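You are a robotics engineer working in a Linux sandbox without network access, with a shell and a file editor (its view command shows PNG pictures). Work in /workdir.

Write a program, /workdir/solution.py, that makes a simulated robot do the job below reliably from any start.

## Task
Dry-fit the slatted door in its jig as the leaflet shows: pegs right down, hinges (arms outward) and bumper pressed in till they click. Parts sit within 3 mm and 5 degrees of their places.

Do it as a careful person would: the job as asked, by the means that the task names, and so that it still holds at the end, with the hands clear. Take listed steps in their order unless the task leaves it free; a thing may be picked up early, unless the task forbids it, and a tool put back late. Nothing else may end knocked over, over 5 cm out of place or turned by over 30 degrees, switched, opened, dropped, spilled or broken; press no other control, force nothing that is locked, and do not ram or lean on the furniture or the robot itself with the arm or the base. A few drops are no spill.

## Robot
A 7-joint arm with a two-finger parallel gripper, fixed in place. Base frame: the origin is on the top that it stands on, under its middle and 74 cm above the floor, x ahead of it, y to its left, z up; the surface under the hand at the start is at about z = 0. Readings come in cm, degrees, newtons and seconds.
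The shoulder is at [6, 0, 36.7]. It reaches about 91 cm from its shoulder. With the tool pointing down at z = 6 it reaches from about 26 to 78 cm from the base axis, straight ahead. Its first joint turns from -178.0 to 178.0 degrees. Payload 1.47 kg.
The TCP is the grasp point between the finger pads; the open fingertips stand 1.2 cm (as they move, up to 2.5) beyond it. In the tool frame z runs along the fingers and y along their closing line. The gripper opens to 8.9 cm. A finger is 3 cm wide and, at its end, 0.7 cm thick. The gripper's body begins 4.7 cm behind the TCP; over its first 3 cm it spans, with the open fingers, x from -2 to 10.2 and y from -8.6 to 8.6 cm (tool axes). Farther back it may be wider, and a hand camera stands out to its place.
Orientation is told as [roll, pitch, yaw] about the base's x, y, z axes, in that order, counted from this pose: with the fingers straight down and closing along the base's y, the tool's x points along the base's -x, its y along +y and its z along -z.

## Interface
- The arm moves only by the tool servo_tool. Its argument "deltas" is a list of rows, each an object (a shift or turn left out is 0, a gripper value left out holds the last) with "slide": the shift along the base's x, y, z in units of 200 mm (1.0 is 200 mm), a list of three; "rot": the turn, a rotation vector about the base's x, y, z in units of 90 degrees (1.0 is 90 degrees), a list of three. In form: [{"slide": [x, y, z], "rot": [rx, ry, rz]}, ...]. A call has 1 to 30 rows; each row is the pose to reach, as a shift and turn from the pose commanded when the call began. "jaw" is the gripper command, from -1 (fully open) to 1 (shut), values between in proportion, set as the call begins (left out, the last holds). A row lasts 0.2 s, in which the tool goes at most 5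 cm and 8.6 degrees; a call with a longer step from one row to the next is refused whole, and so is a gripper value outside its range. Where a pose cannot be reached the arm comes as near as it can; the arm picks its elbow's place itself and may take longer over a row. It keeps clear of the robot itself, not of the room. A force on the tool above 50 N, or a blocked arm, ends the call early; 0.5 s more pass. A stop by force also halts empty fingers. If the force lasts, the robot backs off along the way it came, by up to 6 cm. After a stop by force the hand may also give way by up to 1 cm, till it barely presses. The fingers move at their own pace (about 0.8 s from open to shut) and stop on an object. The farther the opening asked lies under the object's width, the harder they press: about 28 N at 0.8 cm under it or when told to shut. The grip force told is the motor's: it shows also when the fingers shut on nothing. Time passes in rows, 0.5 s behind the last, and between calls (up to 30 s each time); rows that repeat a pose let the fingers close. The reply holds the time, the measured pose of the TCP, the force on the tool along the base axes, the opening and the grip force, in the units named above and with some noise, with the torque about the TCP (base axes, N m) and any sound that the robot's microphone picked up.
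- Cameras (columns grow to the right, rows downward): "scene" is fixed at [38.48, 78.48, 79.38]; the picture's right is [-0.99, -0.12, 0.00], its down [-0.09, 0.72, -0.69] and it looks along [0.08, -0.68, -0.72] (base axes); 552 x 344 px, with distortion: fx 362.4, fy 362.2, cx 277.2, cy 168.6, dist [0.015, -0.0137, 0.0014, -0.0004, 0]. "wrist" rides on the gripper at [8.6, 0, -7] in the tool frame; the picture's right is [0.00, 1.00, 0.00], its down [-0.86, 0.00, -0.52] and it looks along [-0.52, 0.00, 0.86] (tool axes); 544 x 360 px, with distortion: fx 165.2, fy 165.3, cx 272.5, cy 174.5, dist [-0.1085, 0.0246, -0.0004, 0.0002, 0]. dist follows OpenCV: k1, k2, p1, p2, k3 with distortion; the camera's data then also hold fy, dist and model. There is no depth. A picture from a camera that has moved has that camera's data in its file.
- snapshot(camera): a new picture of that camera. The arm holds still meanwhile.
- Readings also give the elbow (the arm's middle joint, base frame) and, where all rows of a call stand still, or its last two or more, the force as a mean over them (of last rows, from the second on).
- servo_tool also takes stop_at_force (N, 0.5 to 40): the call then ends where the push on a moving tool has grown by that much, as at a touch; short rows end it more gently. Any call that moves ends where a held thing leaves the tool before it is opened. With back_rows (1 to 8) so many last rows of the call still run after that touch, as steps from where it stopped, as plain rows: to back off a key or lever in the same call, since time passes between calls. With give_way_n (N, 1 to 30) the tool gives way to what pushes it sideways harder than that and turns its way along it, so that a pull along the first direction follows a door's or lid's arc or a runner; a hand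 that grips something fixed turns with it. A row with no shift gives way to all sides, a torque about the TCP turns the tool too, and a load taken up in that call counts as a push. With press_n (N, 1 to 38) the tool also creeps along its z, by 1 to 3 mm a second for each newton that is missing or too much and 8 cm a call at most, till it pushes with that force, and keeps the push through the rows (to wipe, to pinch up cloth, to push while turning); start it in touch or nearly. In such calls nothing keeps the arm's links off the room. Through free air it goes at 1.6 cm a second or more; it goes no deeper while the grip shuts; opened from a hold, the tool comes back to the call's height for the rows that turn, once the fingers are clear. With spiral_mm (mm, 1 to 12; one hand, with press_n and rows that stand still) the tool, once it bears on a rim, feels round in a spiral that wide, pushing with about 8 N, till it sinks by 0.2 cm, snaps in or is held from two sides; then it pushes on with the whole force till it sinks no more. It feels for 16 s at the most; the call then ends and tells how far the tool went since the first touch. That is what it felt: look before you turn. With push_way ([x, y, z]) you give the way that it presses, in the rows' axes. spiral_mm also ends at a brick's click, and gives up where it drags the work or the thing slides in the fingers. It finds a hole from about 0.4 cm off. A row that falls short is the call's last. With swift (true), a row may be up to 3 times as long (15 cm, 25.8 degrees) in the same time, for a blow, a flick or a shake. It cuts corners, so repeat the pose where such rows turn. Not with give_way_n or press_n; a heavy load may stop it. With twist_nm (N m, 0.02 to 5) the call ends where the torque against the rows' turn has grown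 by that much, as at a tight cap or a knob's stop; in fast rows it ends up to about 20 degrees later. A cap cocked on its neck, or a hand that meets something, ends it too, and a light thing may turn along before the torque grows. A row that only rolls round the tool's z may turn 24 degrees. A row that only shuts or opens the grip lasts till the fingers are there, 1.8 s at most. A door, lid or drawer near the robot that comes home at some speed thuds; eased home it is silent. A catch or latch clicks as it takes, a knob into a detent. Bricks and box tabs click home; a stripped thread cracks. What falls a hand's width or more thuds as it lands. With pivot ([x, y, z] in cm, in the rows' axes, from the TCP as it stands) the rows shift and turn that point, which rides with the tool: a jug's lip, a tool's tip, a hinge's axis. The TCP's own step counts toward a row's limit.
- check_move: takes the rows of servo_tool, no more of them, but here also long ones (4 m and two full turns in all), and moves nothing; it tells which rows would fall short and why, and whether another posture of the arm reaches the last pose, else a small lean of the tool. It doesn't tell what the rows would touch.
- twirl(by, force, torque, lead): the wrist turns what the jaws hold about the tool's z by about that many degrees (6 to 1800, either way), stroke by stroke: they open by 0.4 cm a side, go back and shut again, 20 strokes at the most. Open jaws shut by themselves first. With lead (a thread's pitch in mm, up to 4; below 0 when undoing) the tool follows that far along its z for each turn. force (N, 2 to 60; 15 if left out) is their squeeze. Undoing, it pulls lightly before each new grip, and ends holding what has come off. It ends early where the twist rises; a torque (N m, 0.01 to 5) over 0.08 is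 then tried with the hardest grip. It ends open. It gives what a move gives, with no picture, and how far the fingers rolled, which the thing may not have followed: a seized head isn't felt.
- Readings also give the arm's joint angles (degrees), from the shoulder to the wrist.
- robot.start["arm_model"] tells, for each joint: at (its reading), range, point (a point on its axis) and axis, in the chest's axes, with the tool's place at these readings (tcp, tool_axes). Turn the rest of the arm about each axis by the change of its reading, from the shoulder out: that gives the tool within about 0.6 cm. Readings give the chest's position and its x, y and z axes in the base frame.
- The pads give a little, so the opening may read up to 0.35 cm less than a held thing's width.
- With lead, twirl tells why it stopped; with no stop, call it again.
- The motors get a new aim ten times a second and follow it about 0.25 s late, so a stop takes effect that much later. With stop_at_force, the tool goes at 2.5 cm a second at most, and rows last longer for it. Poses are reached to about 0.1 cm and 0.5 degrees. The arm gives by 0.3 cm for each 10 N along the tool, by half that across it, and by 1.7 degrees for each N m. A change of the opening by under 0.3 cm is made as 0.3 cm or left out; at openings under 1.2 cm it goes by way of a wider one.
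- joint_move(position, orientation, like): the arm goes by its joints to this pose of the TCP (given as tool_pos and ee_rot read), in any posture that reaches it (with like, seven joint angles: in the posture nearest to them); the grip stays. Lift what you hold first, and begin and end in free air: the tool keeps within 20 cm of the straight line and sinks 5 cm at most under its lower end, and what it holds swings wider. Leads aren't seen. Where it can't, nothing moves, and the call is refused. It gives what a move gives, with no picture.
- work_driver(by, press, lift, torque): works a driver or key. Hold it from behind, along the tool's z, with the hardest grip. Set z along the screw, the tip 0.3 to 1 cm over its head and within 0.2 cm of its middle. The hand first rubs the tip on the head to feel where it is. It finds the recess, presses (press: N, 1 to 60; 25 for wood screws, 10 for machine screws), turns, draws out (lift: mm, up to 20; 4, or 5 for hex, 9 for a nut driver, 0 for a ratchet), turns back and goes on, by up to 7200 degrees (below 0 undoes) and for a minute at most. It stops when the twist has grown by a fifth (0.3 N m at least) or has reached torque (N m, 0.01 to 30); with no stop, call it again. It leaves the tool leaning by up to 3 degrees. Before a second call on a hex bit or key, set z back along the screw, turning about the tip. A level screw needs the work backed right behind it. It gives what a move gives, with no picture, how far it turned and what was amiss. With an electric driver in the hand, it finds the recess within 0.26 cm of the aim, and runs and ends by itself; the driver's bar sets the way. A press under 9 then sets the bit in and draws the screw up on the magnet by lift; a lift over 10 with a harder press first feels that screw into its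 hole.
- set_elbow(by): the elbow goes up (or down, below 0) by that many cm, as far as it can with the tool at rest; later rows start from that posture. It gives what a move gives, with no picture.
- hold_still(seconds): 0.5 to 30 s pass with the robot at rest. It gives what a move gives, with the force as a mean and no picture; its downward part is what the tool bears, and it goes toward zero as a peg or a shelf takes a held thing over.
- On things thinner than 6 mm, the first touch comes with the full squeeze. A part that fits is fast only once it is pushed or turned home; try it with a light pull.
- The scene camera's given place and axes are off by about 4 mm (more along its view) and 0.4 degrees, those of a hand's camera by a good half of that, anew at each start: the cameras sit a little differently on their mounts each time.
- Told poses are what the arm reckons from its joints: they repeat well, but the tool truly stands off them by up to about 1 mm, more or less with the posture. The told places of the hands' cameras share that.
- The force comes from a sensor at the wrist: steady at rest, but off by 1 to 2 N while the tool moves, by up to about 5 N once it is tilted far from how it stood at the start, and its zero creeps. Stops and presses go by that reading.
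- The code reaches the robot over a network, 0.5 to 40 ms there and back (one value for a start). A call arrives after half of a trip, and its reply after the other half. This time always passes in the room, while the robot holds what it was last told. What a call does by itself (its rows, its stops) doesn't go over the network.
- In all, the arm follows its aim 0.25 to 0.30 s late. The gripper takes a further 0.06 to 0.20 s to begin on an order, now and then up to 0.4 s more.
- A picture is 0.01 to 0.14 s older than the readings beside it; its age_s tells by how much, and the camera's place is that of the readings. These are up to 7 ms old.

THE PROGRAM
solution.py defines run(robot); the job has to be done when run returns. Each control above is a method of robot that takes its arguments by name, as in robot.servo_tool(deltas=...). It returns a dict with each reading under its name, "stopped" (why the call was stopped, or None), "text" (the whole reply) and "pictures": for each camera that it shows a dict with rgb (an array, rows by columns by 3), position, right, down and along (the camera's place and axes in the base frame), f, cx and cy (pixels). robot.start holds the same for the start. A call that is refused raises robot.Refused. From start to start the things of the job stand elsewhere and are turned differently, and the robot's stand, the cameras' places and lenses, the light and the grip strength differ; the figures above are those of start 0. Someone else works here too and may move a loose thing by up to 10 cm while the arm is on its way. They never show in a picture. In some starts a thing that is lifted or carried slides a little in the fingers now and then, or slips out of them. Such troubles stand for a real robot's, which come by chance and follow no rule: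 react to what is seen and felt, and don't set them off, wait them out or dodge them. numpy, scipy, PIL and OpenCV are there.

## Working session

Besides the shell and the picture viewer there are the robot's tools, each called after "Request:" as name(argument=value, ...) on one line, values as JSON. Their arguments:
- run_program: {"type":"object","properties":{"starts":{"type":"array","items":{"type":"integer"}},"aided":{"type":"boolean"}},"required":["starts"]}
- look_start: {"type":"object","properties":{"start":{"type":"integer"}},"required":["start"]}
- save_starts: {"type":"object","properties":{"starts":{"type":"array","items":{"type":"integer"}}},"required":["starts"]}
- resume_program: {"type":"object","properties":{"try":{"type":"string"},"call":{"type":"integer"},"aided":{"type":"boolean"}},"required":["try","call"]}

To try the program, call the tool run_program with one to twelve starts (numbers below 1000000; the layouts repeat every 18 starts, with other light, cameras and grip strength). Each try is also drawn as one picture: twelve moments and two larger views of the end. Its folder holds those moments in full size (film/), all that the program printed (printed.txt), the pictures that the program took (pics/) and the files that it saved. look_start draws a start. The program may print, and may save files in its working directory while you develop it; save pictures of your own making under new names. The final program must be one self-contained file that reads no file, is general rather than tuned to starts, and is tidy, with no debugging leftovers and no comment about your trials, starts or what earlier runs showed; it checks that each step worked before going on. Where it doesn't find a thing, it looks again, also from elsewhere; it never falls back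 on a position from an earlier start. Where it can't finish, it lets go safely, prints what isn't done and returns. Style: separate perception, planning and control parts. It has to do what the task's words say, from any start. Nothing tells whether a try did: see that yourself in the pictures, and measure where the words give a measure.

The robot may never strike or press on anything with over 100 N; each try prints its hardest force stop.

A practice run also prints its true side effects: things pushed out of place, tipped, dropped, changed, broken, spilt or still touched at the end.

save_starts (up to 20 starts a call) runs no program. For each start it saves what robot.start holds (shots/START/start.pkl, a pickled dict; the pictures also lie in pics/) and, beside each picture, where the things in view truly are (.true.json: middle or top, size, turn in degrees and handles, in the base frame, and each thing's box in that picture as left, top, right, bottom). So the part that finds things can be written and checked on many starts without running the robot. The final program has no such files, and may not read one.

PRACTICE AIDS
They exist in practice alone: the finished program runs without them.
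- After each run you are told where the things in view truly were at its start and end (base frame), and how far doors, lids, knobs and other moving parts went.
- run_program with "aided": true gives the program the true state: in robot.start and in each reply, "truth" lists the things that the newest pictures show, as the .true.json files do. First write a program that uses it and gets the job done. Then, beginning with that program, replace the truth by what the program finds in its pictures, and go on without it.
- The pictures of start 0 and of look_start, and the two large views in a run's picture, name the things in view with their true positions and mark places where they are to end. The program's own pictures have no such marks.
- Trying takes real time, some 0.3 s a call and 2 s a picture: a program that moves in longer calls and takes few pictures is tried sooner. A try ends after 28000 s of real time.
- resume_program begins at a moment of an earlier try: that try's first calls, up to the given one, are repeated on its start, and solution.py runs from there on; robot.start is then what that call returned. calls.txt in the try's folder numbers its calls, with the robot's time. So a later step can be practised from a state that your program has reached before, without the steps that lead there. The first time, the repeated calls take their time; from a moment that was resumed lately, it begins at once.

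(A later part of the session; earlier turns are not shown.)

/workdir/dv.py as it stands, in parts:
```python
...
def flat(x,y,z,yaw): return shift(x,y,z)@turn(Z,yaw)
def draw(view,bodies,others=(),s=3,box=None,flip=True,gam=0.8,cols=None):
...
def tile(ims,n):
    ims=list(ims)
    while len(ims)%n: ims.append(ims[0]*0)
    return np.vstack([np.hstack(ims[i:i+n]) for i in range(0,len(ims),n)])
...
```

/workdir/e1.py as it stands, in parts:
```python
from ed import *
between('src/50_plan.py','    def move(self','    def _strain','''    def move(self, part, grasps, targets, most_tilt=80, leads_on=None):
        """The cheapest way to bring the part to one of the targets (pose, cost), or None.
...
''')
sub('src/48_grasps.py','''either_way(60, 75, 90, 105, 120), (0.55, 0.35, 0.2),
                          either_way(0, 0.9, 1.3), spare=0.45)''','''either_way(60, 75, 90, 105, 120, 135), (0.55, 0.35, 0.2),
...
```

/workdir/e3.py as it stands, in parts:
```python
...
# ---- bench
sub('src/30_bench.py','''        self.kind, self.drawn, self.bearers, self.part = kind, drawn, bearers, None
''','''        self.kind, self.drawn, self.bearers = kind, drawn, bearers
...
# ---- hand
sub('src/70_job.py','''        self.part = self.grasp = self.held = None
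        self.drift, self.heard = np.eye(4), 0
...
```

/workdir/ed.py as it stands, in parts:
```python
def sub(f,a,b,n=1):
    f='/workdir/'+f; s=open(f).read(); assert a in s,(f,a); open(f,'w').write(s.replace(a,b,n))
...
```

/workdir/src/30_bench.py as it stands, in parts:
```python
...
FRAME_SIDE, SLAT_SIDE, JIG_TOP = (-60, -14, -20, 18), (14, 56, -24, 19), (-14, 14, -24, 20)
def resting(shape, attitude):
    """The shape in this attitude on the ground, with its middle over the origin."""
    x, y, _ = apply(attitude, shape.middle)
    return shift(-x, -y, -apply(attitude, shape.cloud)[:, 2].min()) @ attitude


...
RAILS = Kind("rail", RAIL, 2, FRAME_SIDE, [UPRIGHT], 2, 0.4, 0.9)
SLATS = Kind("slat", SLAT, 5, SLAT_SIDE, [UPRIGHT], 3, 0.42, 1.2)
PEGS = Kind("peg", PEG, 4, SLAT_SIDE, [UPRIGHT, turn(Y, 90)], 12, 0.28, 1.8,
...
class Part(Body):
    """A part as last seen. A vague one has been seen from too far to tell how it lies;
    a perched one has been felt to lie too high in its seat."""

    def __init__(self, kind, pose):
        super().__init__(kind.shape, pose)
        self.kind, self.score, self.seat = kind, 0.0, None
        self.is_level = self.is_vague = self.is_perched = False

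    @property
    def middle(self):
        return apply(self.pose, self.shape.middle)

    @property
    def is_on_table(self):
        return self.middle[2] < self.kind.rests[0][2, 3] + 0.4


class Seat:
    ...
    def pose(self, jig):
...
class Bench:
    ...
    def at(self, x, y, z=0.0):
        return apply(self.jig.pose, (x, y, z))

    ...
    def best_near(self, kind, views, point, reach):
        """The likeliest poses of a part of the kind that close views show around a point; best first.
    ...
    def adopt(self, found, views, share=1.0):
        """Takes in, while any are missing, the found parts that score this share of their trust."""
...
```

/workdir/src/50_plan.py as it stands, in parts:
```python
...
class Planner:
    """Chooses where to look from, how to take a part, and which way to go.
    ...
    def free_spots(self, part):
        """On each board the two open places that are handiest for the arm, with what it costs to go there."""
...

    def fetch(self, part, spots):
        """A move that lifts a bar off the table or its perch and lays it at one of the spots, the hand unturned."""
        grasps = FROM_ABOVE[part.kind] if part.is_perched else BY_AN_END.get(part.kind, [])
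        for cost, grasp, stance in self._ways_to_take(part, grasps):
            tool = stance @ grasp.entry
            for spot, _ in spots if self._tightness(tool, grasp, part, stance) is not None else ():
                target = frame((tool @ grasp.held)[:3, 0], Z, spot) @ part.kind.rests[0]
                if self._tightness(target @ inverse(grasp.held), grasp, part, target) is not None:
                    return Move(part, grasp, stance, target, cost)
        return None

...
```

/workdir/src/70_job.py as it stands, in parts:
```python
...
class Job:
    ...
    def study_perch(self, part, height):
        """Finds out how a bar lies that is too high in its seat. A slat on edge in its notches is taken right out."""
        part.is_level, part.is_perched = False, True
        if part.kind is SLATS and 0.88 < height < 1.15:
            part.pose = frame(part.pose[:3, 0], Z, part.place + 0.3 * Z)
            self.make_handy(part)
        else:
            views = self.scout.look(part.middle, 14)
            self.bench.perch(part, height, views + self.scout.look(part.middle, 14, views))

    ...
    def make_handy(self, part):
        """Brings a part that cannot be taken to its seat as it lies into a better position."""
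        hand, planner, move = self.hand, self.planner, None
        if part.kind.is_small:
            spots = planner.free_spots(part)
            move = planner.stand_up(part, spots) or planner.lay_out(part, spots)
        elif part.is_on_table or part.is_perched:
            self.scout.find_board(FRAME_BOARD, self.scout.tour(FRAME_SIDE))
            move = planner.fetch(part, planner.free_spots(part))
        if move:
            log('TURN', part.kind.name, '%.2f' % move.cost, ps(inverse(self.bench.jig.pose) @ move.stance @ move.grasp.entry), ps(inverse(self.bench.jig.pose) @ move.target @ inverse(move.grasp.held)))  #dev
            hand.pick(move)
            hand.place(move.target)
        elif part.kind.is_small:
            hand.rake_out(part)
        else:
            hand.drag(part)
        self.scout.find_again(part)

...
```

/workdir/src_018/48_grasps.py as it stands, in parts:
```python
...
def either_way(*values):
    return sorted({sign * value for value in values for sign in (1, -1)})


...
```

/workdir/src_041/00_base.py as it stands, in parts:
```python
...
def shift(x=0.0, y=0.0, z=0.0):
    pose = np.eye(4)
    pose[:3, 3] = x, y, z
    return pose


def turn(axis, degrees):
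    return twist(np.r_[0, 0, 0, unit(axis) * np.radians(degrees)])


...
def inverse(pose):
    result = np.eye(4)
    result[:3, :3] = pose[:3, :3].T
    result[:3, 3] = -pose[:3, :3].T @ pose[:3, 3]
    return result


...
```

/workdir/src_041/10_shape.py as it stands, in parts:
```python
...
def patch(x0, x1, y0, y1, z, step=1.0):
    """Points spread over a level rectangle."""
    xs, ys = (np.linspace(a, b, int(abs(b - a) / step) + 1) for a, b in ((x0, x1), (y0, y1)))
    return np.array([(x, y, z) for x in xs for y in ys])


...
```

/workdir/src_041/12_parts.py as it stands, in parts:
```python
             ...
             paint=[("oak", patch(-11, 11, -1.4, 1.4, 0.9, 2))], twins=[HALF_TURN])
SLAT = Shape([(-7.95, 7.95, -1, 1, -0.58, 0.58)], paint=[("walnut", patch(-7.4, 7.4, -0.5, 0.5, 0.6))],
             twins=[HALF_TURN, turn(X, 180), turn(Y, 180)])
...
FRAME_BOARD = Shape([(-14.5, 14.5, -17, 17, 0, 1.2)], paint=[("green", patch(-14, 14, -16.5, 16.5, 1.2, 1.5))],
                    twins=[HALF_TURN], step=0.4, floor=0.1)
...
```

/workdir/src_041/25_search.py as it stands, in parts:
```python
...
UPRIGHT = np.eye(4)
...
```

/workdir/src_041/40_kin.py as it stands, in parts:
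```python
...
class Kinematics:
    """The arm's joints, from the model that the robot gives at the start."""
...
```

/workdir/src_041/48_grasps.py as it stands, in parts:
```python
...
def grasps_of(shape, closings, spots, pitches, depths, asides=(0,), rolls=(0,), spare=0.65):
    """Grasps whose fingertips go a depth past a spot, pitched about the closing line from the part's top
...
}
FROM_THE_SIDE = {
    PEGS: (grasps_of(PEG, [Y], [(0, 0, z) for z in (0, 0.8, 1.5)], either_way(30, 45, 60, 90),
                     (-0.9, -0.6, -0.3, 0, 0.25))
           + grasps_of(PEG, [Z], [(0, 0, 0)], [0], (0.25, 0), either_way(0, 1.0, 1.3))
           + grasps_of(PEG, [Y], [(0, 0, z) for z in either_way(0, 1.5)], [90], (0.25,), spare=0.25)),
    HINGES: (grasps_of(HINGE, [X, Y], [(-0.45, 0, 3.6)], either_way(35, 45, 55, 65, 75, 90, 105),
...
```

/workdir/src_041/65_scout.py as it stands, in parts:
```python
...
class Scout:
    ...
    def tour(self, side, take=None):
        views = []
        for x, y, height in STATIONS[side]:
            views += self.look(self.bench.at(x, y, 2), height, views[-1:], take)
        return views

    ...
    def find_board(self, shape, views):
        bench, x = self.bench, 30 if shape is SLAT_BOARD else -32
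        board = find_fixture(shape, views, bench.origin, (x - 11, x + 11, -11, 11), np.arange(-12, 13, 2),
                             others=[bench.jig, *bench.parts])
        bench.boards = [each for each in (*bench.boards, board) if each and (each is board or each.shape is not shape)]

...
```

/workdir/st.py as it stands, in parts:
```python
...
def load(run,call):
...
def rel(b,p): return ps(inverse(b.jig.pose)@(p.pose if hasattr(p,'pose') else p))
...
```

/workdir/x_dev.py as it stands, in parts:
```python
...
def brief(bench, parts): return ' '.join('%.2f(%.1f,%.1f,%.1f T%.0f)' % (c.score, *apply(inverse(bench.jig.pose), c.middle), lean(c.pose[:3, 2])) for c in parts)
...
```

Request:
run_program(starts=[1034,1040], aided=true)

```text
start 1034: the program ran to its end; ended at 587 s after 359 calls; force stops 0; side effects: none; picture: runs/044_start1034/film.png
truly, at the start (base frame, cm): door jig middle [52.3, 4.2, 1.4], turned 135.0 degrees; hinge stile middle [71.7, -16.5, 2.1], turned 136.0 degrees; bumper stile middle [65.9, -11.0, 2.1], turned 136.0 degrees; half-lap rail middle [78.7, -19.8, 2.1], turned -132.0 degrees; half-lap rail middle [81.2, -28.7, 2.1], turned -134.0 degrees; walnut slat middle [33.1, 13.3, 1.8], turned -135.0 degrees; walnut slat middle [29.6, 16.8, 1.8], turned -135.0 degrees; walnut slat middle [26.0, 20.4, 1.8], turned -135.0 degrees; walnut slat middle [22.5, 23.9, 1.8], turned -135.0 degrees; walnut slat middle [19.0, 27.4, 1.8], turned -135.0 degrees; corner peg middle [35.7, 27.2, 3.0], turned 135.0 degrees; corner peg middle [32.9, 30.0, 3.0], turned 135.0 degrees; press-in hinge middle [44.4, 28.4, 4.5], turned 135.0 degrees; press-in hinge middle [38.1, 34.8, 4.5], turned 135.0 degrees; push-in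 bumper middle [32.9, 39.9, 2.6], turned 135.0 degrees; slat parts board middle [31.1, 25.4, 1.3], turned 135.0 degrees
truly, at the end (base frame, cm): door jig middle [52.3, 4.2, 1.4], turned 135.0 degrees; hinge stile middle [59.0, -2.5, 3.0], turned 135.0 degrees; bumper stile middle [45.6, 11.0, 3.0], turned 135.0 degrees; half-lap rail middle [42.7, -5.5, 3.0], turned 135.0 degrees; half-lap rail middle [62.1, 14.0, 3.0], turned -45.0 degrees; walnut slat middle [58.3, 10.1, 3.3], turned -45.0 degrees; walnut slat middle [70.8, -22.6, 1.8], turned -45.0 degrees; walnut slat middle [55.3, 7.1, 3.3], turned -45.0 degrees; walnut slat middle [22.5, 23.9, 1.8], turned -135.0 degrees; walnut slat middle [19.0, 27.4, 1.8], turned -135.0 degrees; corner peg middle [41.4, 21.6, 3.0], turned 135.0 degrees; corner peg middle [35.7, 27.2, 3.0], turned 135.0 degrees; press-in hinge middle [44.4, 28.4, 4.5], turned 135.0 degrees; press-in hinge middle [38.1, 34.8, 4.5], turned 135.0 degrees; frame parts board middle [74.2, -19.1, 0.6], turned 136.0 degrees; door leaflet middle [36.0, -25.7, 13.3], turned 136.0 degrees
Done: the door is dry-fitted.
calls 359 real 1250 cpu 48 setbacks 1

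start 1040: the program ran to its end; ended at 653 s after 389 calls; force stops 0; side effects: none; picture: runs/044_start1040/film.png
truly, at the start (base frame, cm): door jig middle [55.9, 7.8, 1.4], turned 135.0 degrees; hinge stile middle [75.9, -12.7, 2.1], turned 133.0 degrees; bumper stile middle [70.4, -6.9, 2.1], turned 133.0 degrees; half-lap rail middle [79.8, -19.7, 2.1], turned -137.0 degrees; half-lap rail middle [84.9, -25.2, 2.1], turned -137.0 degrees; walnut slat middle [36.6, 16.8, 1.8], turned -135.0 degrees; walnut slat middle [33.1, 20.4, 1.8], turned -135.0 degrees; walnut slat middle [29.6, 23.9, 1.8], turned -135.0 degrees; walnut slat middle [26.0, 27.4, 1.8], turned -135.0 degrees; walnut slat middle [22.5, 31.0, 1.8], turned -135.0 degrees; press-in hinge middle [47.9, 32.0, 4.5], turned 135.0 degrees; press-in hinge middle [41.6, 38.3, 4.5], turned 135.0 degrees; push-in bumper middle [36.4, 43.5, 2.6], turned 135.0 degrees; slat parts board middle [34.7, 29.0, 1.3], turned 135.0 degrees
truly, at the end (base frame, cm): door jig middle [55.9, 7.8, 1.4], turned 135.0 degrees; hinge stile middle [62.6, 1.1, 3.0], turned 135.0 degrees; bumper stile middle [49.1, 14.5, 3.0], turned 135.0 degrees; half-lap rail middle [46.1, -2.0, 3.0], turned 135.0 degrees; half-lap rail middle [65.6, 17.5, 3.0], turned 135.0 degrees; walnut slat middle [74.5, -19.1, 2.2], turned 135.0 degrees; walnut slat middle [61.7, 13.7, 3.3], turned 135.0 degrees; walnut slat middle [58.8, 10.7, 3.7], turned 136.0 degrees; walnut slat middle [26.0, 27.4, 1.8], turned -135.0 degrees; walnut slat middle [22.5, 31.0, 1.8], turned -135.0 degrees; corner peg middle [44.9, 25.1, 3.0], turned 135.0 degrees; corner peg middle [42.1, 27.9, 3.0], turned 135.0 degrees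; corner peg middle [39.3, 30.8, 3.0], turned 135.0 degrees; corner peg middle [36.4, 33.6, 3.0], turned 135.0 degrees; press-in hinge middle [47.9, 32.0, 4.5], turned 135.0 degrees; press-in hinge middle [41.6, 38.3, 4.5], turned 135.0 degrees
oo many setbacks')
                             ^^^^^^^^^^^^^^^^^^^^^^^^^^^^^^^^^^^^^^^
RuntimeError: too many setbacks

calls 389 real 1342 cpu 80 setbacks 5
```

```bash
cd /workdir && for s in 1034 1040; do echo == $s; sed -n '/PERCH/,$p' runs/044_start$s/log.txt | cut -c1-190 | head -70; done
```

```text
== 1034
179 PERCH 8 0 0.3 1
183 last look slat 0.43 moved 0.24 0.7
185 gripped 1.99 of 2.00 [0.16 0.28 0.53] off 0.09 0.22
193   slid? 0.40 0.53 [0.19 0.01 0.38 | -0.0 -5.0 0.3]
193 in hand 0.53 [0.19 0.01 0.38 | -0.0 -5.0 0.3] drift 0.06 0.06 jig 0.67
196   lowered True [-0.13 -0.01 1.19 | -0.3 0.1 -0.3] [-1.2  0.4  1.8] [-0.12, -0.08, -0.04]
202   top at 1.30 slat 0
211   perch 0.42 [0.15 -0.22 0.02 | -0.0 -9.2 0.5]
211   perch 0.65 [0.15 -0.26 -0.03 | 0.1 -0.1 0.2]
211   perch 0.13 [0.13 -0.23 0.00 | 0.0 8.9 -0.6]
211   perch 0.45 [0.14 -0.22 -0.03 | -53.2 0.1 -0.2]
211   perch 0.65 [0.15 -0.26 -0.03 | 0.1 -0.1 0.2]
211   perch 0.22 [0.09 -0.12 0.00 | 52.3 -0.0 -0.1]
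211 MOVE slat 0.61 [-0.14 -8.10 6.58 | 179.9 0.1 0.1]
216 last look slat 0.65 moved 0.00 0.0
218 gripped 1.99 of 2.00 [0.06 0.39 0.5 ] off 0.05 0.18
226 in hand 0.61 [0.01 0.03 0.02 | 0.0 0.3 0.1] drift 0.06 0.05 jig 0.66
228   lowered True [0.05 -0.04 -0.00 | -0.0 -0.1 -0.3] [0.1 0.5 0.9] [-0.05, 0.07, 0.03]
233   home? slat 0.65 True [-0.17 0.02 0.00 | 0.0 -0.0 179.8] 0.19
236   top at 0.12 slat 0
237 DONE 8 slat 393.6
247 review [0.7] [-0.07 0.02 0.00 | -0.0 -0.0 -0.0] 0.07
247 PERCH 9 0 -0.45 0
251 last look slat 0.52 moved 0.22 0.5
253 gripped 1.99 of 2.00 [0.28 0.45 0.43] off 0.03 0.27
261   slid? 0.50 0.65 [-0.08 -0.02 0.39 | -0.0 -4.8 -0.0]
261 in hand 0.65 [-0.08 -0.02 0.39 | -0.0 -4.8 -0.0] drift 0.09 0.06 jig 0.62
264   lowered True [-0.09 0.00 0.90 | 0.1 0.4 0.0] [-0.6  0.7  2. ] [-0.18, -0.12, -0.01]
269   home? slat 0.48 True [0.09 -0.14 0.00 | 0.0 0.0 179.9] 0.19
272   top at 1.07 slat 0
286 TURN slat 0.61 [0.09 -4.33 5.72 | 179.9 0.1 -0.3] [-32.04 6.40 3.98 | 179.9 0.1 -0.3]
290 last look slat 0.48 moved 0.00 0.0
292 gripped 2.04 of 2.00 [-0.03  0.61  0.49] off 0.07 0.29
300   slid? 0.48 0.49 [0.12 0.03 -0.00 | -0.0 -5.0 0.5]
300 in hand 0.48 [-0.01 0.06 0.02 | 0.0 0.2 0.2] drift 0.00 0.00 jig 0.00
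303   lowered True [0.08 0.01 0.28 | -0.1 -0.1 -0.1] [-0.3  0.8  0.8] [-0.07, 0.03, 0.02]
313 inspect slat 0.62(-32.1,5.9,1.6 T5) 0.27(-26.2,6.0,1.8 T13) 0.25(-29.5,5.9,1.7 T4)
322 review [0.69] [-0.05 0.03 0.00 | -0.0 -0.0 -0.1] 0.09
322 MOVE slat 0.76 [29.99 7.13 4.00 | -180.0 -0.0 -90.0]
326 last look slat 0.52 moved 0.10 0.2
328 gripped 1.99 of 2.00 [-0.23  0.71  0.41] off 0.03 0.19
337 in hand 0.65 [-0.01 0.03 0.03 | 0.0 0.2 0.2] drift 0.09 0.05 jig 0.50
339   lowered True [-0.05 -0.04 0.10 | -0.0 -0.3 -0.2] [-0.9  0.9  0.8] [-0.09, -0.07, 0.0]
344   home? slat 0.62 True [-0.14 -0.07 0.00 | 0.0 -0.0 179.5] 0.21
347   top at 0.12 slat 0
348 DONE 9 slat 569.4
358 review [0.72] [-0.10 0.02 0.00 | 0.0 0.0 0.0] 0.11
358 door 1.89 1.66 1.94 2.12 1.82 1.66
== 1040
161 PERCH 8 0 0.3 1
165 last look slat 0.62 moved 0.06 0.5
167 gripped 2.00 of 2.00 [-0.06  0.06 -0.13] off 0.05 0.19
175 in hand 0.69 [0.00 0.03 -0.01 | 0.0 -0.3 -0.1] drift 0.05 0.02 jig 0.62
177   lowered True [-0.05 0.07 1.34 | 0.0 0.3 0.3] [-0.2  0.5 -0.4] [-0.06, -0.05, 0.03]
183   top at 1.00 slat 0
197 TURN slat 0.61 [-0.00 -8.32 5.72 | -179.9 -0.1 -179.8] [-32.16 5.82 4.00 | -179.9 -0.1 -179.8]
201 last look slat 0.69 moved 0.00 0.0
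203 gripped 2.08 of 2.00 [ 0.16  0.29 -0.06] off 0.08 0.21
206 SETBACK the slat slipped out
216 inspect slat 0.17(-36.7,6.2,2.2 T3) 0.12(-40.0,5.8,2.0 T35) 0.05(-31.3,2.8,2.0 T2)
236 stock slat 0.66(40.0,7.2,1.6 T1) 0.23(26.0,-4.0,1.9 T0) 0.22(40.1,8.7,1.6 T1) 0.21(40.0,-0.6,1.7 T1) 0.13(39.3,12.0,2.0 T3) 0.11(39.0,15.0,2.0 T2) 0.09(39.7,-4.5,1.8 T0) 0.07(34.8,-9.3,3
245 review [0.7] [-0.05 -0.03 0.00 | -0.0 -0.0 -0.1] 0.08
245 MOVE slat 0.76 [24.98 7.17 4.02 | 180.0 -0.0 -90.0]
249 last look slat 0.58 moved 0.01 0.4
251 gripped 2.00 of 2.00 [0.16 0.17 0.26] off 0.08 0.26
259 in hand 0.73 [-0.01 0.03 0.01 | 0.0 0.6 0.0] drift 0.05 0.03 jig 0.67
261   lowered True [0.00 -0.02 0.12 | 0.0 -0.5 0.1] [0.3 0.7 0.4] [-0.15, -0.02, 0.0]
266   home? slat 0.68 True [0.13 0.07 0.00 | -0.0 -0.0 -0.2] 0.17
269   top at 0.09 slat 0
270 DONE 8 slat 464.1
270 PERCH 9 0 -0.45 0
274 last look slat 0.58 moved 0.05 0.3
276 gripped 2.00 of 2.00 [0.03 0.76 0.1 ] off 0.04 0.16
284 in hand 0.65 [-0.00 0.03 -0.01 | 0.0 -0.5 0.1] drift 0.06 0.02 jig 0.64
286   lowered True [-0.05 0.00 1.33 | -0.0 0.2 0.1] [0.  0.2 0.3] [-0.01, 0.03, 0.0]
291   home? slat 0.50 True [0.11 0.00 0.00 | 0.0 -0.0 0.1] 0.11
294   top at 1.04 slat 0
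308 TURN slat 0.61 [0.12 -4.17 5.72 | -179.9 -0.1 -179.8] [-32.18 5.81 4.01 | -179.9 -0.1 -179.8]
312 last look slat 0.50 moved 0.00 0.0
314 gripped 1.19 of 2.00 [-0.24  0.48 -0.03] off 0.07 0.29
316 SETBACK the slat is not as it was seen
323 inspect slat 0.33(0.0,-4.4,3.4 T48) 0.30(0.0,-4.3,3.2 T0) 0.25(4.1,-3.6,3.1 T4)
337 elbow [ 72.  45. -22.  92.  21.  47. 146.] [ 54.  43.   0.  93.   0.  44. 159.] 53.89 54.73986314699645
342 stock slat 0.10(35.1,-9.5,1.8 T3) 0.10(32.2,-13.3,2.8 T5) 0.09(27.2,-13.3,2.9 T7) 0.07(24.0,-5.7,3.3 T5) 0.06(22.6,-13.5,1.8 T2) 0.00(26.0,-4.0,1.8 T2)
351 review [0.73] [-0.03 -0.02 0.00 | -0.0 -0.0 -0.0] 0.05
353   home? slat 0.41 True [0.11 -0.16 -0.00 | 0.0 0.0 0.5] 0.26
357   top at 0.87 slat 0
365   perch 0.26 [-0.16 -0.02 0.00 | -0.2 -6.6 -1.4]
365   perch 0.24 [-0.03 0.04 -0.00 | 0.0 0.7 0.6]
365   perch 0.07 [0.04 -0.04 0.03 | -0.4 6.8 1.3]
365   perch 0.30 [-0.09 0.11 -0.08 | -41.5 -0.2 0.1]
365   perch 0.24 [-0.03 0.04 -0.00 | 0.0 0.7 0.6]
365   perch 0.23 [-0.10 0.11 -0.01 | 41.0 0.2 -0.7]
377 SETBACK the slat cannot be reached
389 SETBACK the slat cannot be reached
389 Traceback (most recent call last):
  File "solution.py", line 2488, in fill
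    self.advance(seat)
    ~~~~~~~~~~~~^^^^^^
  File "solution.py", line 2468, in advance
    self.make_handy(parts[0])
    ~~~~~~~~~~~~~~~^^^^^^^^^^
  File "solution.py", line 2448, in make_handy
    hand.drag(part)
    ~~~~~~~~~^^^^^^
  File "solution.py", line 2342, in drag
    raise Setback(f"the {part.kind.name} cannot be reached")
<run_path>.Setback: the slat cannot be reached

During handling of the above exception, another exception occurred:

Traceback (most recent call last):
  File "solution.py", line 2641, in run
    try: _run(_Counted(robot))
         ~~~~^^^^^^^^^^^^^^^^^
  File "solution.py", line 2537, in run
    Job(robot).run()
    ~~~~~~~~~~~~~~^^
  File "solution.py", line 2526, in run
```

```bash
cd /workdir && cat src/25_search.py && sed -n '/^def colours_at/,$p' src/20_view.py
```

```text
# ======================================================================================
# Perception: searching a stretch of the bench for a shape
# ======================================================================================

UPRIGHT = np.eye(4)
FLAT = spread(1.5, 0.02, 0.03, 4)

# Log ratios red/green and blue/green against neutral grey, and their tolerance.
COLOURS = {"grey": (-0.01, 0.0, 0.07), "fibre": (0.17, -0.24, 0.09), "red": (0.62, -0.07, 0.25),
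           "oak": (0.17, -0.28, 0.11), "walnut": (0.27, -0.19, 0.1), "green": (-0.14, -0.09, 0.07),
           "beech": (0.37, -0.52, 0.15), "steel": (0.04, -0.06, 0.11), "black": (0.01, -0.02, 0.15)}


def tint(rgb):
    return np.log((rgb[..., ::2] + 4) / (rgb[..., 1:2] + 4))


def likeness(view, rgb, colour):
    """How well these pixels match a colour, from 0 to 1."""
    *wanted, tolerance = COLOURS[colour]
    match = np.exp(-0.5 * ((tint(rgb) - view.mount.grey - wanted) ** 2).sum(-1) / tolerance ** 2)
    if colour == "black":
        match = match / (1 + (rgb.mean(-1) / max(70, 0.75 * view.brightness)) ** 6)
    return match


def colours_at(view, points):
    return cv2.remap(view.smooth, view.pixels(points)[None].astype(np.float32), None, cv2.INTER_LINEAR)[0]


def colour_match(body, views, others=()):
    """How well the body's faces show their colours in the views, from 0 to 1."""
    shares = []
    for colour, points in body.shape.paint:
        points, found = apply(body.pose, points), []
        for view in views:
            seen = view.sees(points, [other for other in others if other is not body])
            if seen.any():
                found.append(likeness(view, colours_at(view, points[seen]), colour))
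        if found:
            shares.append(np.concatenate(found).mean())
    return float(np.mean(shares)) if shares else 0.0


def stands_out(body, views, others=()):
    """How well colour alone tells the pixels inside a round body's outline from those around it, from 0 to 1."""
    shares, middle = [], apply(body.pose, body.shape.middle)
    for view in views:
        inside, window = np.zeros((2, *view.rgb.shape[:2]), np.uint8)
        for cylinder in body.shape.rounds:
            points = apply(body.pose, Solid(rounds=[cylinder]).skin(0.2))
            points = points[view.sees(points + 0.1 * unit(view.eye - points), others)]
            if len(points):
                hull = cv2.convexHull(np.round(16 * view.pixels(points)).astype(np.int32))
                cv2.fillConvexPoly(inside, hull, 1, shift=4)
        size = 1.3 * body.shape.radius * view.focal[0] / np.linalg.norm(middle - view.eye)
        cv2.circle(window, np.round(view.pixels(middle)).astype(int).tolist(), int(size), 1, -1)
        window = window * view.clear() > 0
        rgb, labels = view.smooth[window], inside[window].astype(float)
        if 20 < labels.sum() < len(labels) - 20:
            looks = np.c_[np.log(rgb.mean(1) + 8), 3 * tint(rgb)]
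            guesses = labels[cKDTree(looks).query(looks, 16)[1][:, 1:]].mean(1)
            shares.append(1 - np.mean((guesses - labels) ** 2) / labels.var())
    return max(0.0, float(np.mean(shares))) if shares else 0.0


def bare_table(spots):
    return np.zeros(spots.shape[:-1])


class Chart:
    """What the views show of a level stretch of the bench besides the known things, as maps at any height."""

    def __init__(self, views, masks, origin, limits, cell, margin):
        self.views, self.masks, self.origin, self.cell = views, masks, origin, cell
        self.border = int(margin / cell) + 2
        self.xs, self.ys = (np.arange(a - self.border * cell, b + self.border * cell, cell)
                            for a, b in np.reshape(limits, (2, 2)))
        self.layer = max(0.4, 1.5 * cell)
        self._flat, self._maps = {}, {}

    def _flattened(self, level):
        if level not in self._flat:
            grid = apply(self.origin, np.stack(np.broadcast_arrays(self.xs, self.ys[:, None], level * self.layer), -1))
            self._flat[level] = []
            for view, mask in zip(self.views, self.masks):
                pixels = view.pixels(grid).astype(np.float32)
                clear = cv2.remap(mask, pixels, None, cv2.INTER_NEAREST) > 0
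                rates = [np.linalg.norm(np.gradient(pixels, axis=k), axis=-1) for k in (0, 1)]
                rate = np.sqrt(rates[0] * rates[1]) + 1e-6
                if clear.any():
                    blur = max(0.1, 0.4 * float(np.percentile(rate[clear], 70)) - 0.4)
                    rgb = cv2.remap(cv2.GaussianBlur(view.smooth, (0, 0), blur), pixels, None, cv2.INTER_LINEAR,
                                    borderMode=cv2.BORDER_REPLICATE)
                    self._flat[level].append((view, rgb, np.minimum(rate, 1), clear * rate))
        return self._flat[level]

    def _blend(self, level, measure):
        """The views' mean, which counts for less where only one of them shows the place."""
        flat = self._flattened(level)
        weights = [weight for *_, weight in flat] + [np.full((len(self.ys), len(self.xs)), 1e-3)]
        total = np.sum(weights, axis=0) + 0.6 * np.max(weights, axis=0)
        return sum(measure(view, rgb, rate) * weight for view, rgb, rate, weight in flat) / total

    @staticmethod
    def _edge_field(_, rgb, rate):
        dx, dy = (cv2.Sobel(rgb, -1, i, 1 - i, scale=1 / 8) for i in (1, 0))
        light = cv2.GaussianBlur(rgb.mean(2), (0, 0), 2) + 40
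        field = ((dx + 1j * dy) ** 2).mean(2) / (light * rate) ** 2
        return field / (np.abs(field) + 0.03 ** 2)

    def map(self, level, what):
        """The map of a colour, or of edges that run in one of twelve directions."""
        if (level, what) not in self._maps:
            if what in COLOURS:
                values = self._blend(level, lambda view, rgb, rate: likeness(view, rgb, what))
            elif what == "edges":
                values = self._blend(level, self._edge_field)
            else:
                values = np.maximum(-(self.map(level, "edges") * np.exp(-2j * np.pi * what / 12)).real, 0)
            self._maps[level, what] = values.astype(np.complex64 if what == "edges" else np.float32)
        return self._maps[level, what]

    def _mean_at(self, points, kinds, window):
        """For each place in the window, the mean of the maps at these points around it."""
        left, top, width, height = window
        spots = np.round(points / (self.cell, self.cell, self.layer)).astype(int) + (left, top, 0)
        spots = {(*spot, kind) for spot, kind in zip(spots.tolist(), kinds)}
        total = np.zeros((height, width), np.float32)
        for i, j, level, kind in spots:
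            total += self.map(level, kind)[j:j + height, i:i + width]
        return total / max(len(spots), 1)

    def _floors(self, ground, slack):
        """The heights to lie on, each with its window and the places in it that are near that height."""
        inner = slice(self.border, -self.border)
        heights = ground(np.stack(np.meshgrid(self.xs[inner], self.ys[inner]), -1))
        for height in np.unique(heights):
            places = cv2.dilate((heights == height).astype(np.uint8), np.ones((2 * int(slack / self.cell) + 1,) * 2))
            left, top, across, down = cv2.boundingRect(places)
            window = left + self.border, top + self.border, across, down
            yield height, window, places[top:top + down, left:left + across]

    def search(self, shape, rests, spins, count, apart, ground=bare_table, overhang=0.3):
        """The best poses of the shape, lying on the ground in one of the rests, spun by one of the angles.
        Its middle may be off the ground that bears it by the share overhang of its radius."""
        found = []
        for (height, window, places), rest in itertools.product(self._floors(ground, overhang * shape.radius), rests):
            points, along, _, telling = shape.edges(apply(inverse(rest), (0, 0, 1e3)))
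            along = along @ rest[:3, :3].T
            chosen = np.flatnonzero((np.abs(along[:, 2]) < 0.8) & (telling > 0))[::max(1, len(points) // 200)]
            points, headings = points[chosen], heading(along[chosen].T)
            group = lengthwise(headings, 1)
            for spin in spins[:1] if shape.is_round and abs(rest[2, 2]) > 0.9 else spins:
                pose = turn(Z, spin) @ raised(rest, height)
                ways = np.round((headings + spin) / 15).astype(int) % 12
                edges = [self._mean_at(apply(pose, points[some]), ways[some].tolist(), window)
                         for some in (group, ~group)]
                colours = [self._mean_at(apply(pose, spots), itertools.repeat(colour), window)
                           for colour, spots in shape.paint]
                score = balanced(*edges) * (0.1 + np.mean(colours, axis=0)) * places
                peaks = np.argwhere((score == cv2.dilate(score, np.ones((7, 7), np.uint8))) & (score > 0.02))
                for j, i in peaks[np.argsort(-score[tuple(peaks.T)])[:count]]:
                    place = shift(self.xs[i + window[0]], self.ys[j + window[1]])
                    found.append((score[j, i], self.origin @ place @ pose))
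        best = []
        for score, pose in sorted(found, key=lambda entry: -entry[0])[:200 * count]:
            if len(best) < count and all(apart(pose, other) for _, other in best):
                best.append((score, pose))
        return best


def find_fixture(shape, views, origin, limits, spins, cell=0.25, others=()):
    """The likeliest pose of a flat shape that stands on the table, as a body; None if there is no sign of it.
    The others may hide some of it."""
    chart = Chart(views, [view.clear(others) for view in views], origin, limits, cell, shape.radius)
    found = chart.search(shape, [UPRIGHT], spins, 8 if others else 4, lambda a, b: shape.apart(a, b) > 3 * cell)
    bodies = [Body(shape, pose) for _, pose in found]
    for body in bodies:
        fit(body, views, FLAT, (5, 3, 2), others)
    return max(bodies, key=lambda body: support(body, views, others) * colour_match(body, views, others), default=None)


def gauge_peg(view, held):
    """The pose in the hand of a peg that hangs over a rail by its top end. It may sit off along the pads, and askew.
    The far rim of its shaded top shows by brightness, the near rim of its foot by being redder than oak."""
    def colours(end, radius):
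        rims = offsets[:, None, None] * X + end * (PEG.high[2] * Z - np.sign(held[0, 0]) * radius * arc)
        return colours_at(view, apply(view.hand.pose @ held, rims.reshape(-1, 3))).reshape(*rims.shape).mean(1)

    def likeliest(steps, scale):
        peaks = (steps >= np.roll(steps, 1)) & (steps >= np.roll(steps, -1))
        return offsets[np.argmax(peaks * steps / scale)]

    offsets, angles = np.arange(-1.5, 1.51, 0.02), np.radians(np.arange(-45, 46, 15))
    arc = np.c_[np.cos(angles), np.sin(angles), 0 * angles]
    redness = np.array([1, 0, -np.exp(np.subtract(*(view.mount.grey + COLOURS["oak"][:2])))])
    for _ in range(2):
        inside, outside = colours(1, 0.25).mean(1), colours(1, 0.45).mean(1)
        top = likeliest(outside - inside, (inside + outside + 20) * (0.25 + offsets ** 2))
        foot = likeliest((colours(-1, 0.1) - colours(-1, 0.5)) @ redness, 2 + (offsets - top) ** 2)
        held = held @ shift((top + foot) / 2) @ turn(Y, np.degrees(np.arctan2(top - foot, 2 * PEG.high[2])))
    return held
```

```bash
cd /workdir && cp -r src src_044 && cat > e10.py <<'E'
from ed import *
sub('src/12_parts.py','patch(-7.4, 7.4, -0.5, 0.5, 0.6)','patch(-7.4, 7.4, -0.5, 0.5, 0.35)')
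sub('src/30_bench.py','SLAT_SIDE, [UPRIGHT], 3, 0.42, 1.2)','SLAT_SIDE, [UPRIGHT, turn(X, 90)], 3, 0.42, 1.2)')
sub('src/48_grasps.py','''FROM_THE_SIDE = {
''','''FROM_THE_SIDE = {
    SLATS: grasps_of(SLAT, [Z], [(x, 0, 0) for x in either_way(0, 2.5, 4.8)], either_way(75, 90, 105), (0, -0.4),
                     spare=0.9),
''')
sub('src/50_plan.py','''    def fetch(self, part, spots):''','''    def tip_over(self, part, spots):
        """A move that takes a slat which stands on edge, and lets go of it leaning so far that it falls flat."""
        targets = [(shift(*spot) @ turn(Z, spin) @ resting(SLAT, turn(X, roll)), cost)
                   for spot, cost in spots for spin in range(0, 360, 30) for roll in either_way(48)]
        return spots and self.move(part, FROM_THE_SIDE[SLATS], targets, 50)

    def fetch(self, part, spots):''')
sub('src/70_job.py','''        elif part.is_on_table or part.is_perched:
            self.scout.find_board(FRAME_BOARD, self.scout.tour(FRAME_SIDE))
            move = planner.fetch(part, planner.free_spots(part))
''','''        elif part.is_on_table or part.is_perched or part.is_on_edge:
            self.scout.find_board(FRAME_BOARD, self.scout.tour(FRAME_SIDE))
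            move = (planner.tip_over if part.is_on_edge else planner.fetch)(part, planner.free_spots(part))
''')
sub('src/70_job.py','0.88 < height < 1.15','0.8 < height < 1.15')
sub('src/30_bench.py','''    @property
    def is_on_table(self):''','''    @property
    def is_on_edge(self):
        return self.kind is SLATS and abs(self.pose[2, 1]) > 0.87

    @property
    def is_on_table(self):''')
E
cat ed.py; python3 e10.py && cat dv.py | head -30 && ls runs/044_start1040/*.pkl | tail -22
```

```text
def sub(f,a,b,n=1):
    f='/workdir/'+f; s=open(f).read(); assert a in s,(f,a); open(f,'w').write(s.replace(a,b,n))
def between(f,a,b,new):
    """replace from the start of a up to (not including) b"""
    f='/workdir/'+f; s=open(f).read(); i=s.index(a); j=s.index(b,i+1) if b else len(s); open(f,'w').write(s[:i]+new+s[j:])
import glob,json,os,pickle,time,sys
import dl
from dl import save,loadpic
_src=''.join(open(f).read() for f in sorted(glob.glob('/workdir/src/*.py')))
exec(compile(_src,'src','exec'))
_s,_c=np.sin(np.radians(31.1)),np.cos(np.radians(31.1))
CAM0=frame((0,1,0),(-_s,0,_c),(8.6,0,-7))
def mkview(f,mount,opening=8.9):
    p=loadpic(f)
    if 'scene' in f: return View(p,mount)
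    told=frame(p['right'],p['along'],p['position'])
    return View(p,mount,told@inverse(CAM0),opening)
def flat(x,y,z,yaw): return shift(x,y,z)@turn(Z,yaw)
def draw(view,bodies,others=(),s=3,box=None,flip=True,gam=0.8,cols=None):
    im=cv2.resize((255*(view.rgb/255.)**gam).astype(np.uint8),None,fx=s,fy=s,interpolation=cv2.INTER_CUBIC)
    for k,b in enumerate(bodies):
        _,px,_n,_t=view.outline(b,list(bodies)+list(others))
        for u in ((px+.5)*s-.5).round().astype(int): im[u[1]:u[1]+2,u[0]:u[0]+2]=(cols[k] if cols else (0,255,0))
    if box is not None:
        c=view.pixels(np.array(box[0]))*s; h=int(box[1]*s)
        im=cv2.getRectSubPix(im,(2*h,2*h),tuple(np.clip(c,0,np.array(im.shape[1::-1])).round()))
    return im[::-1,::-1] if flip else im
def tile(ims,n):
    ims=list(ims)
    while len(ims)%n: ims.append(ims[0]*0)
    return np.vstack([np.hstack(ims[i:i+n]) for i in range(0,len(ims),n)])
def ps(p): return '[%.2f %.2f %.2f | %.2f %.2f %.2f]'%(*p[:3,3],*Rotation.from_matrix(p[:3,:3]).as_euler('xyz',degrees=True))
def offs(items,sym=(1,),nmin=25):
    G={}
    for b,Vs,B in items:
runs/044_start1040/s0119.pkl
runs/044_start1040/s0123.pkl
runs/044_start1040/s0136.pkl
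runs/044_start1040/s0140.pkl
runs/044_start1040/s0150.pkl
runs/044_start1040/s0157.pkl
runs/044_start1040/s0161.pkl
runs/044_start1040/s0165.pkl
runs/044_start1040/s0175.pkl
runs/044_start1040/s0201.pkl
runs/044_start1040/s0216.pkl
runs/044_start1040/s0249.pkl
runs/044_start1040/s0259.pkl
runs/044_start1040/s0266.pkl
runs/044_start1040/s0270.pkl
runs/044_start1040/s0274.pkl
runs/044_start1040/s0284.pkl
runs/044_start1040/s0291.pkl
runs/044_start1040/s0312.pkl
runs/044_start1040/s0323.pkl
runs/044_start1040/s0353.pkl
runs/044_start1040/s0365.pkl
```

```bash
cd /workdir && cat > t99.py <<'E'
from cov import *
ims=[]
for call,pt in ((216,(-32,6,2)),(323,(0,-4.2,3.5))):
    b,V,F=load('044_start1040',call)
    pl=Planner(Kinematics(pickle.load(open('shots/14/start.pkl','rb'))),b)
    t=time.time(); found=b.best_near(SLATS,V,b.at(*pt),14); print(call,brief(b,found[:5]),'%.1f'%(time.time()-t))
    p=b.adopt(found[:1],V)
    if p:
        p=p[0]; print(p.is_on_edge,p.is_level,rel(b,p)); t=time.time()
        m=pl.tip_over(p,pl.free_spots(p)); print(m and (rel(b,m.target),m.grasp.opening,m.grasp.width,rel(b,m.stance@m.grasp.entry),rel(b,m.target@inverse(m.grasp.held)),m.cost),time.time()-t)
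    ims+=[draw(v,found[:1],s=2,box=(b.at(*pt),120)) for v in V]
cv2.imwrite('v/a.jpg',tile(ims,4)[...,::-1])
print(len(FROM_THE_SIDE[SLATS]))
E
python3 t99.py
```

```text
216 0.71(-32.2,5.8,2.1 T90) 0.30(-36.1,5.8,2.2 T90) 0.22(-26.0,5.9,2.3 T90) 0.22(-40.1,5.7,2.1 T90) 0.13(-21.8,5.3,2.1 T95) 1.1
True False [-32.24 5.82 2.15 | 89.56 0.19 0.25]
None 0.7783958911895752
323 0.52(0.0,-4.1,3.4 T87) 0.49(-3.7,-4.1,3.2 T91) 0.39(4.0,-4.1,3.1 T87) 0.30(0.0,-4.3,3.2 T0) 0.25(-0.2,-8.0,3.2 T87) 6.2
True False [0.02 -4.14 3.38 | 87.11 1.60 0.47]
None 1.409390926361084
120
```

View /workdir/v/a.jpg

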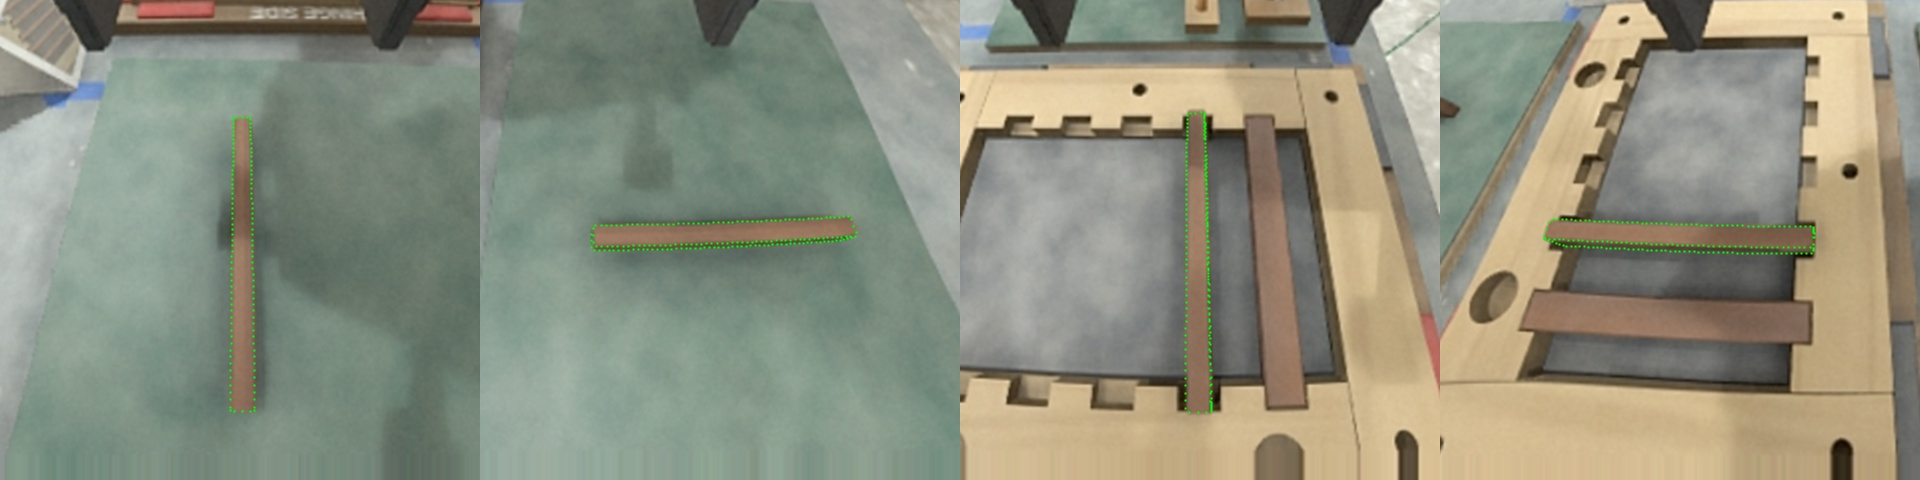

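```bash
cd /workdir && cat src/45_room.py && cat > t100.py <<'E'
from cov import *
for call,pt in ((216,(-32,6,2)),(323,(0,-4.2,3.5))):
    b,V,F=load('044_start1040',call)
    pl=Planner(Kinematics(pickle.load(open('shots/14/start.pkl','rb'))),b)
    found=b.best_near(SLATS,V,b.at(*pt),14)
    p=b.adopt(found[:1],V)[0]; spots=pl.free_spots(p)
    for roll,lift in itertools.product((48,52,55),(0,0.3,0.6,0.9)):
        targets = [(shift(*spot+lift*Z) @ turn(Z, spin) @ resting(SLAT, turn(X, r)), cost) for spot, cost in spots for spin in range(0, 360, 30) for r in either_way(roll)]
        m=pl.move(p,FROM_THE_SIDE[SLATS],targets,50)
        print(call,roll,lift,m and (rel(b,m.target),'%.2f'%m.grasp.opening,rel(b,m.stance@m.grasp.entry),rel(b,m.target@inverse(m.grasp.held)),'%.2f'%m.cost))
E
python3 t100.py
```

```text
FULLY_OPEN = 8.9
WRIST_CAMERA = np.array([8.6, 0, -7])
HAND_BODY = np.concatenate([box_points((-2.2, 2.2, -6, 6, -8, -4.7), 1.5),
                            box_points((-3.9, 3.9, -6.4, 6.4, -16, -7.7), 2),
                            box_points((6.8, 10.3, -1.8, 1.8, -10, -5), 1.2),
                            box_points((-6.8, -4, -2, 2, -15, -9.5), 2),
                            box_points((-4.6, 4.6, -4.6, 4.6, -30, -16), 3.1)])


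@functools.lru_cache(maxsize=None)
def finger_points(opening):
    """Points on the fingers and their links, in the tool's frame."""
    tip, half = finger_reach(opening), opening / 2
    one = np.concatenate([box_points((-1.5, 1.5, half, half + 0.7, tip - 3.6, tip), 0.6),
                          box_points((-1.1, 1.1, half + 0.7, half + 1.2, tip - 3.6, tip - 0.72), 0.8),
                          box_points((-1.9, 1.9, half + 0.4, half + 2.0, tip - 5.8, tip - 3.9), 1.3),
                          box_points((-2, 2, half, 5.6 + 0.34 * opening, -7.7, min(-4.7, tip - 6)), 1.4)])
    return np.r_[one, one * (1, -1, 1)]


def hand_points(opening):
    return np.r_[HAND_BODY, finger_points(opening)]


216 48 0 None
216 48 0.3 ('[-32.16 5.82 2.62 | 47.89 0.01 -44.97]', '2.96', '[-32.23 5.84 5.04 | -179.56 -0.19 -179.75]', '[-30.79 7.19 4.76 | -137.89 -0.01 135.03]', '1.67')
216 48 0.6 ('[-32.16 5.82 2.92 | 47.89 0.01 -44.97]', '2.96', '[-31.48 5.84 4.94 | 179.54 15.19 0.13]', '[-30.31 6.61 4.99 | 136.90 11.08 -55.16]', '1.47')
216 48 0.9 ('[-32.16 5.82 3.22 | 47.89 0.01 -44.97]', '2.96', '[-31.59 5.84 4.55 | 179.54 15.19 0.13]', '[-30.56 6.50 5.00 | 136.90 11.08 -55.16]', '1.38')
216 52 0 ('[-32.16 5.82 2.33 | 51.89 0.01 -44.97]', '2.96', '[-32.23 5.84 5.04 | -179.56 -0.19 -179.75]', '[-30.90 7.08 4.61 | -141.89 -0.01 135.03]', '1.96')
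216 52 0.3 ('[-32.16 5.82 2.63 | 51.89 0.01 -44.97]', '2.96', '[-32.23 5.84 5.04 | -179.56 -0.19 -179.75]', '[-30.90 7.08 4.91 | -141.89 -0.01 135.03]', '1.59')
216 52 0.6 ('[-32.16 5.82 2.93 | 51.91 0.07 -14.97]', '2.96', '[-31.48 5.84 4.94 | 179.54 15.19 0.13]', '[-30.99 7.29 5.13 | 140.93 11.82 -24.36]', '1.39')
216 52 0.9 ('[-32.16 5.82 3.23 | 51.91 0.07 -14.97]', '2.96', '[-31.59 5.84 4.55 | 179.54 15.19 0.13]', '[-31.15 7.09 5.12 | 140.93 11.82 -24.36]', '1.33')
216 55 0 ('[-32.16 5.82 2.34 | 54.89 0.01 -44.97]', '2.96', '[-32.23 5.84 5.04 | -179.56 -0.19 -179.75]', '[-30.98 6.99 4.70 | -144.89 -0.01 135.03]', '1.73')
216 55 0.3 ('[-32.16 5.82 2.64 | 54.89 0.01 -44.97]', '2.96', '[-32.23 5.84 5.04 | -179.56 -0.19 -179.75]', '[-30.98 6.99 5.00 | -144.89 -0.01 135.03]', '1.59')
216 55 0.6 ('[-32.16 5.82 2.94 | 54.91 0.07 -14.97]', '2.96', '[-31.48 5.84 4.94 | 179.54 15.19 0.13]', '[-31.02 7.17 5.22 | 143.96 12.29 -23.73]', '1.39')
216 55 0.9 ('[-32.16 5.82 3.24 | 54.91 0.07 -14.97]', '2.96', '[-31.59 5.84 4.55 | 179.54 15.19 0.13]', '[-31.18 6.99 5.21 | 143.96 12.29 -23.73]', '1.32')
323 48 0 None
323 48 0.3 ('[-32.52 -4.98 2.62 | 47.89 0.01 -44.97]', '2.96', '[0.10 -3.99 6.27 | -177.11 -1.60 -179.53]', '[-31.15 -3.61 4.77 | -137.89 -0.01 135.03]', '2.11')
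323 48 0.6 ('[-32.52 -4.98 2.92 | 47.91 0.07 -14.97]', '2.96', '[0.85 -3.99 6.15 | -176.98 -16.58 179.69]', '[-31.31 -3.37 5.00 | -136.91 -11.14 154.85]', '1.99')
323 48 0.9 ('[-32.52 -4.98 3.22 | 47.91 0.07 -14.97]', '2.96', '[0.85 -3.99 6.15 | -176.98 -16.58 179.69]', '[-31.31 -3.37 5.30 | -136.91 -11.14 154.85]', '1.92')
323 52 0 ('[-32.52 -4.98 2.34 | 51.89 0.01 -44.97]', '2.96', '[0.10 -3.99 6.27 | -177.11 -1.60 -179.53]', '[-31.26 -3.72 4.61 | -141.89 -0.01 135.03]', '2.41')
323 52 0.3 ('[-32.52 -4.98 2.64 | 51.89 0.01 -44.97]', '2.96', '[0.10 -3.99 6.27 | -177.11 -1.60 -179.53]', '[-31.26 -3.72 4.91 | -141.89 -0.01 135.03]', '2.03')
323 52 0.6 ('[-32.52 -4.98 2.94 | 51.91 0.07 -14.97]', '2.96', '[0.85 -3.99 6.15 | -176.98 -16.58 179.69]', '[-31.35 -3.51 5.14 | -140.93 -11.82 155.64]', '1.91')
323 52 0.9 ('[-32.52 -4.98 3.24 | 51.91 0.07 -14.97]', '2.96', '[0.73 -4.01 5.77 | -176.98 -16.58 179.69]', '[-31.51 -3.71 5.13 | -140.93 -11.82 155.64]', '1.88')
323 55 0 ('[-32.52 -4.98 2.34 | 54.89 0.01 -44.97]', '2.96', '[0.10 -3.99 6.27 | 177.11 1.60 0.47]', '[-31.35 -3.81 4.71 | 144.89 0.01 -44.97]', '2.18')
323 55 0.3 ('[-32.52 -4.98 2.64 | 54.89 0.01 -44.97]', '2.96', '[0.10 -3.99 6.27 | 177.11 1.60 0.47]', '[-31.35 -3.81 5.01 | 144.89 0.01 -44.97]', '2.03')
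323 55 0.6 ('[-32.52 -4.98 2.94 | 54.91 0.07 -14.97]', '2.96', '[0.85 -3.99 6.15 | -176.98 -16.58 179.69]', '[-31.38 -3.62 5.23 | -143.96 -12.29 156.27]', '1.90')
323 55 0.9 ('[-32.52 -4.98 3.24 | 54.91 0.07 -14.97]', '2.96', '[0.73 -4.01 5.77 | -176.98 -16.58 179.69]', '[-31.54 -3.81 5.21 | -143.96 -12.29 156.27]', '1.88')
```

```bash
cd /workdir && python3 - <<'E'
from ed import *
sub('src/50_plan.py','''        targets = [(shift(*spot) @ turn(Z, spin) @ resting(SLAT, turn(X, roll)), cost)
''','''        targets = [(shift(*spot + 0.5 * Z) @ turn(Z, spin) @ resting(SLAT, turn(X, roll)), cost)
''')
E
python3 t99.py && python3 mk.py 'MAXSET=5' 'SKIP=[4,5,6,7,10,11,12,13,14,15]' 'PERCH={8:(0,0.3,1),9:(0,-0.45,0)}'
```

```text
216 0.71(-32.2,5.8,2.1 T90) 0.30(-36.1,5.8,2.2 T90) 0.22(-26.0,5.9,2.3 T90) 0.22(-40.1,5.7,2.1 T90) 0.13(-21.8,5.3,2.1 T95) 1.2
True False [-32.24 5.82 2.15 | 89.56 0.19 0.25]
('[-32.16 5.82 2.82 | 47.89 0.01 -44.97]', np.float64(2.96), np.float64(1.16), '[-32.23 5.84 5.04 | -179.56 -0.19 -179.75]', '[-30.79 7.19 4.96 | -137.89 -0.01 135.03]', np.float64(1.5944007252678214)) 0.4289729595184326
323 0.52(0.0,-4.1,3.4 T87) 0.49(-3.7,-4.1,3.2 T91) 0.39(4.0,-4.1,3.1 T87) 0.30(0.0,-4.3,3.2 T0) 0.25(-0.2,-8.0,3.2 T87) 6.4
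True False [0.02 -4.14 3.38 | 87.11 1.60 0.47]
('[-32.52 -4.98 2.82 | 47.89 0.01 -44.97]', np.float64(2.96), np.float64(1.16), '[0.10 -3.99 6.27 | -177.11 -1.60 -179.53]', '[-31.15 -3.61 4.97 | -137.89 -0.01 135.03]', np.float64(2.039180141790636)) 0.8053953647613525
120
```

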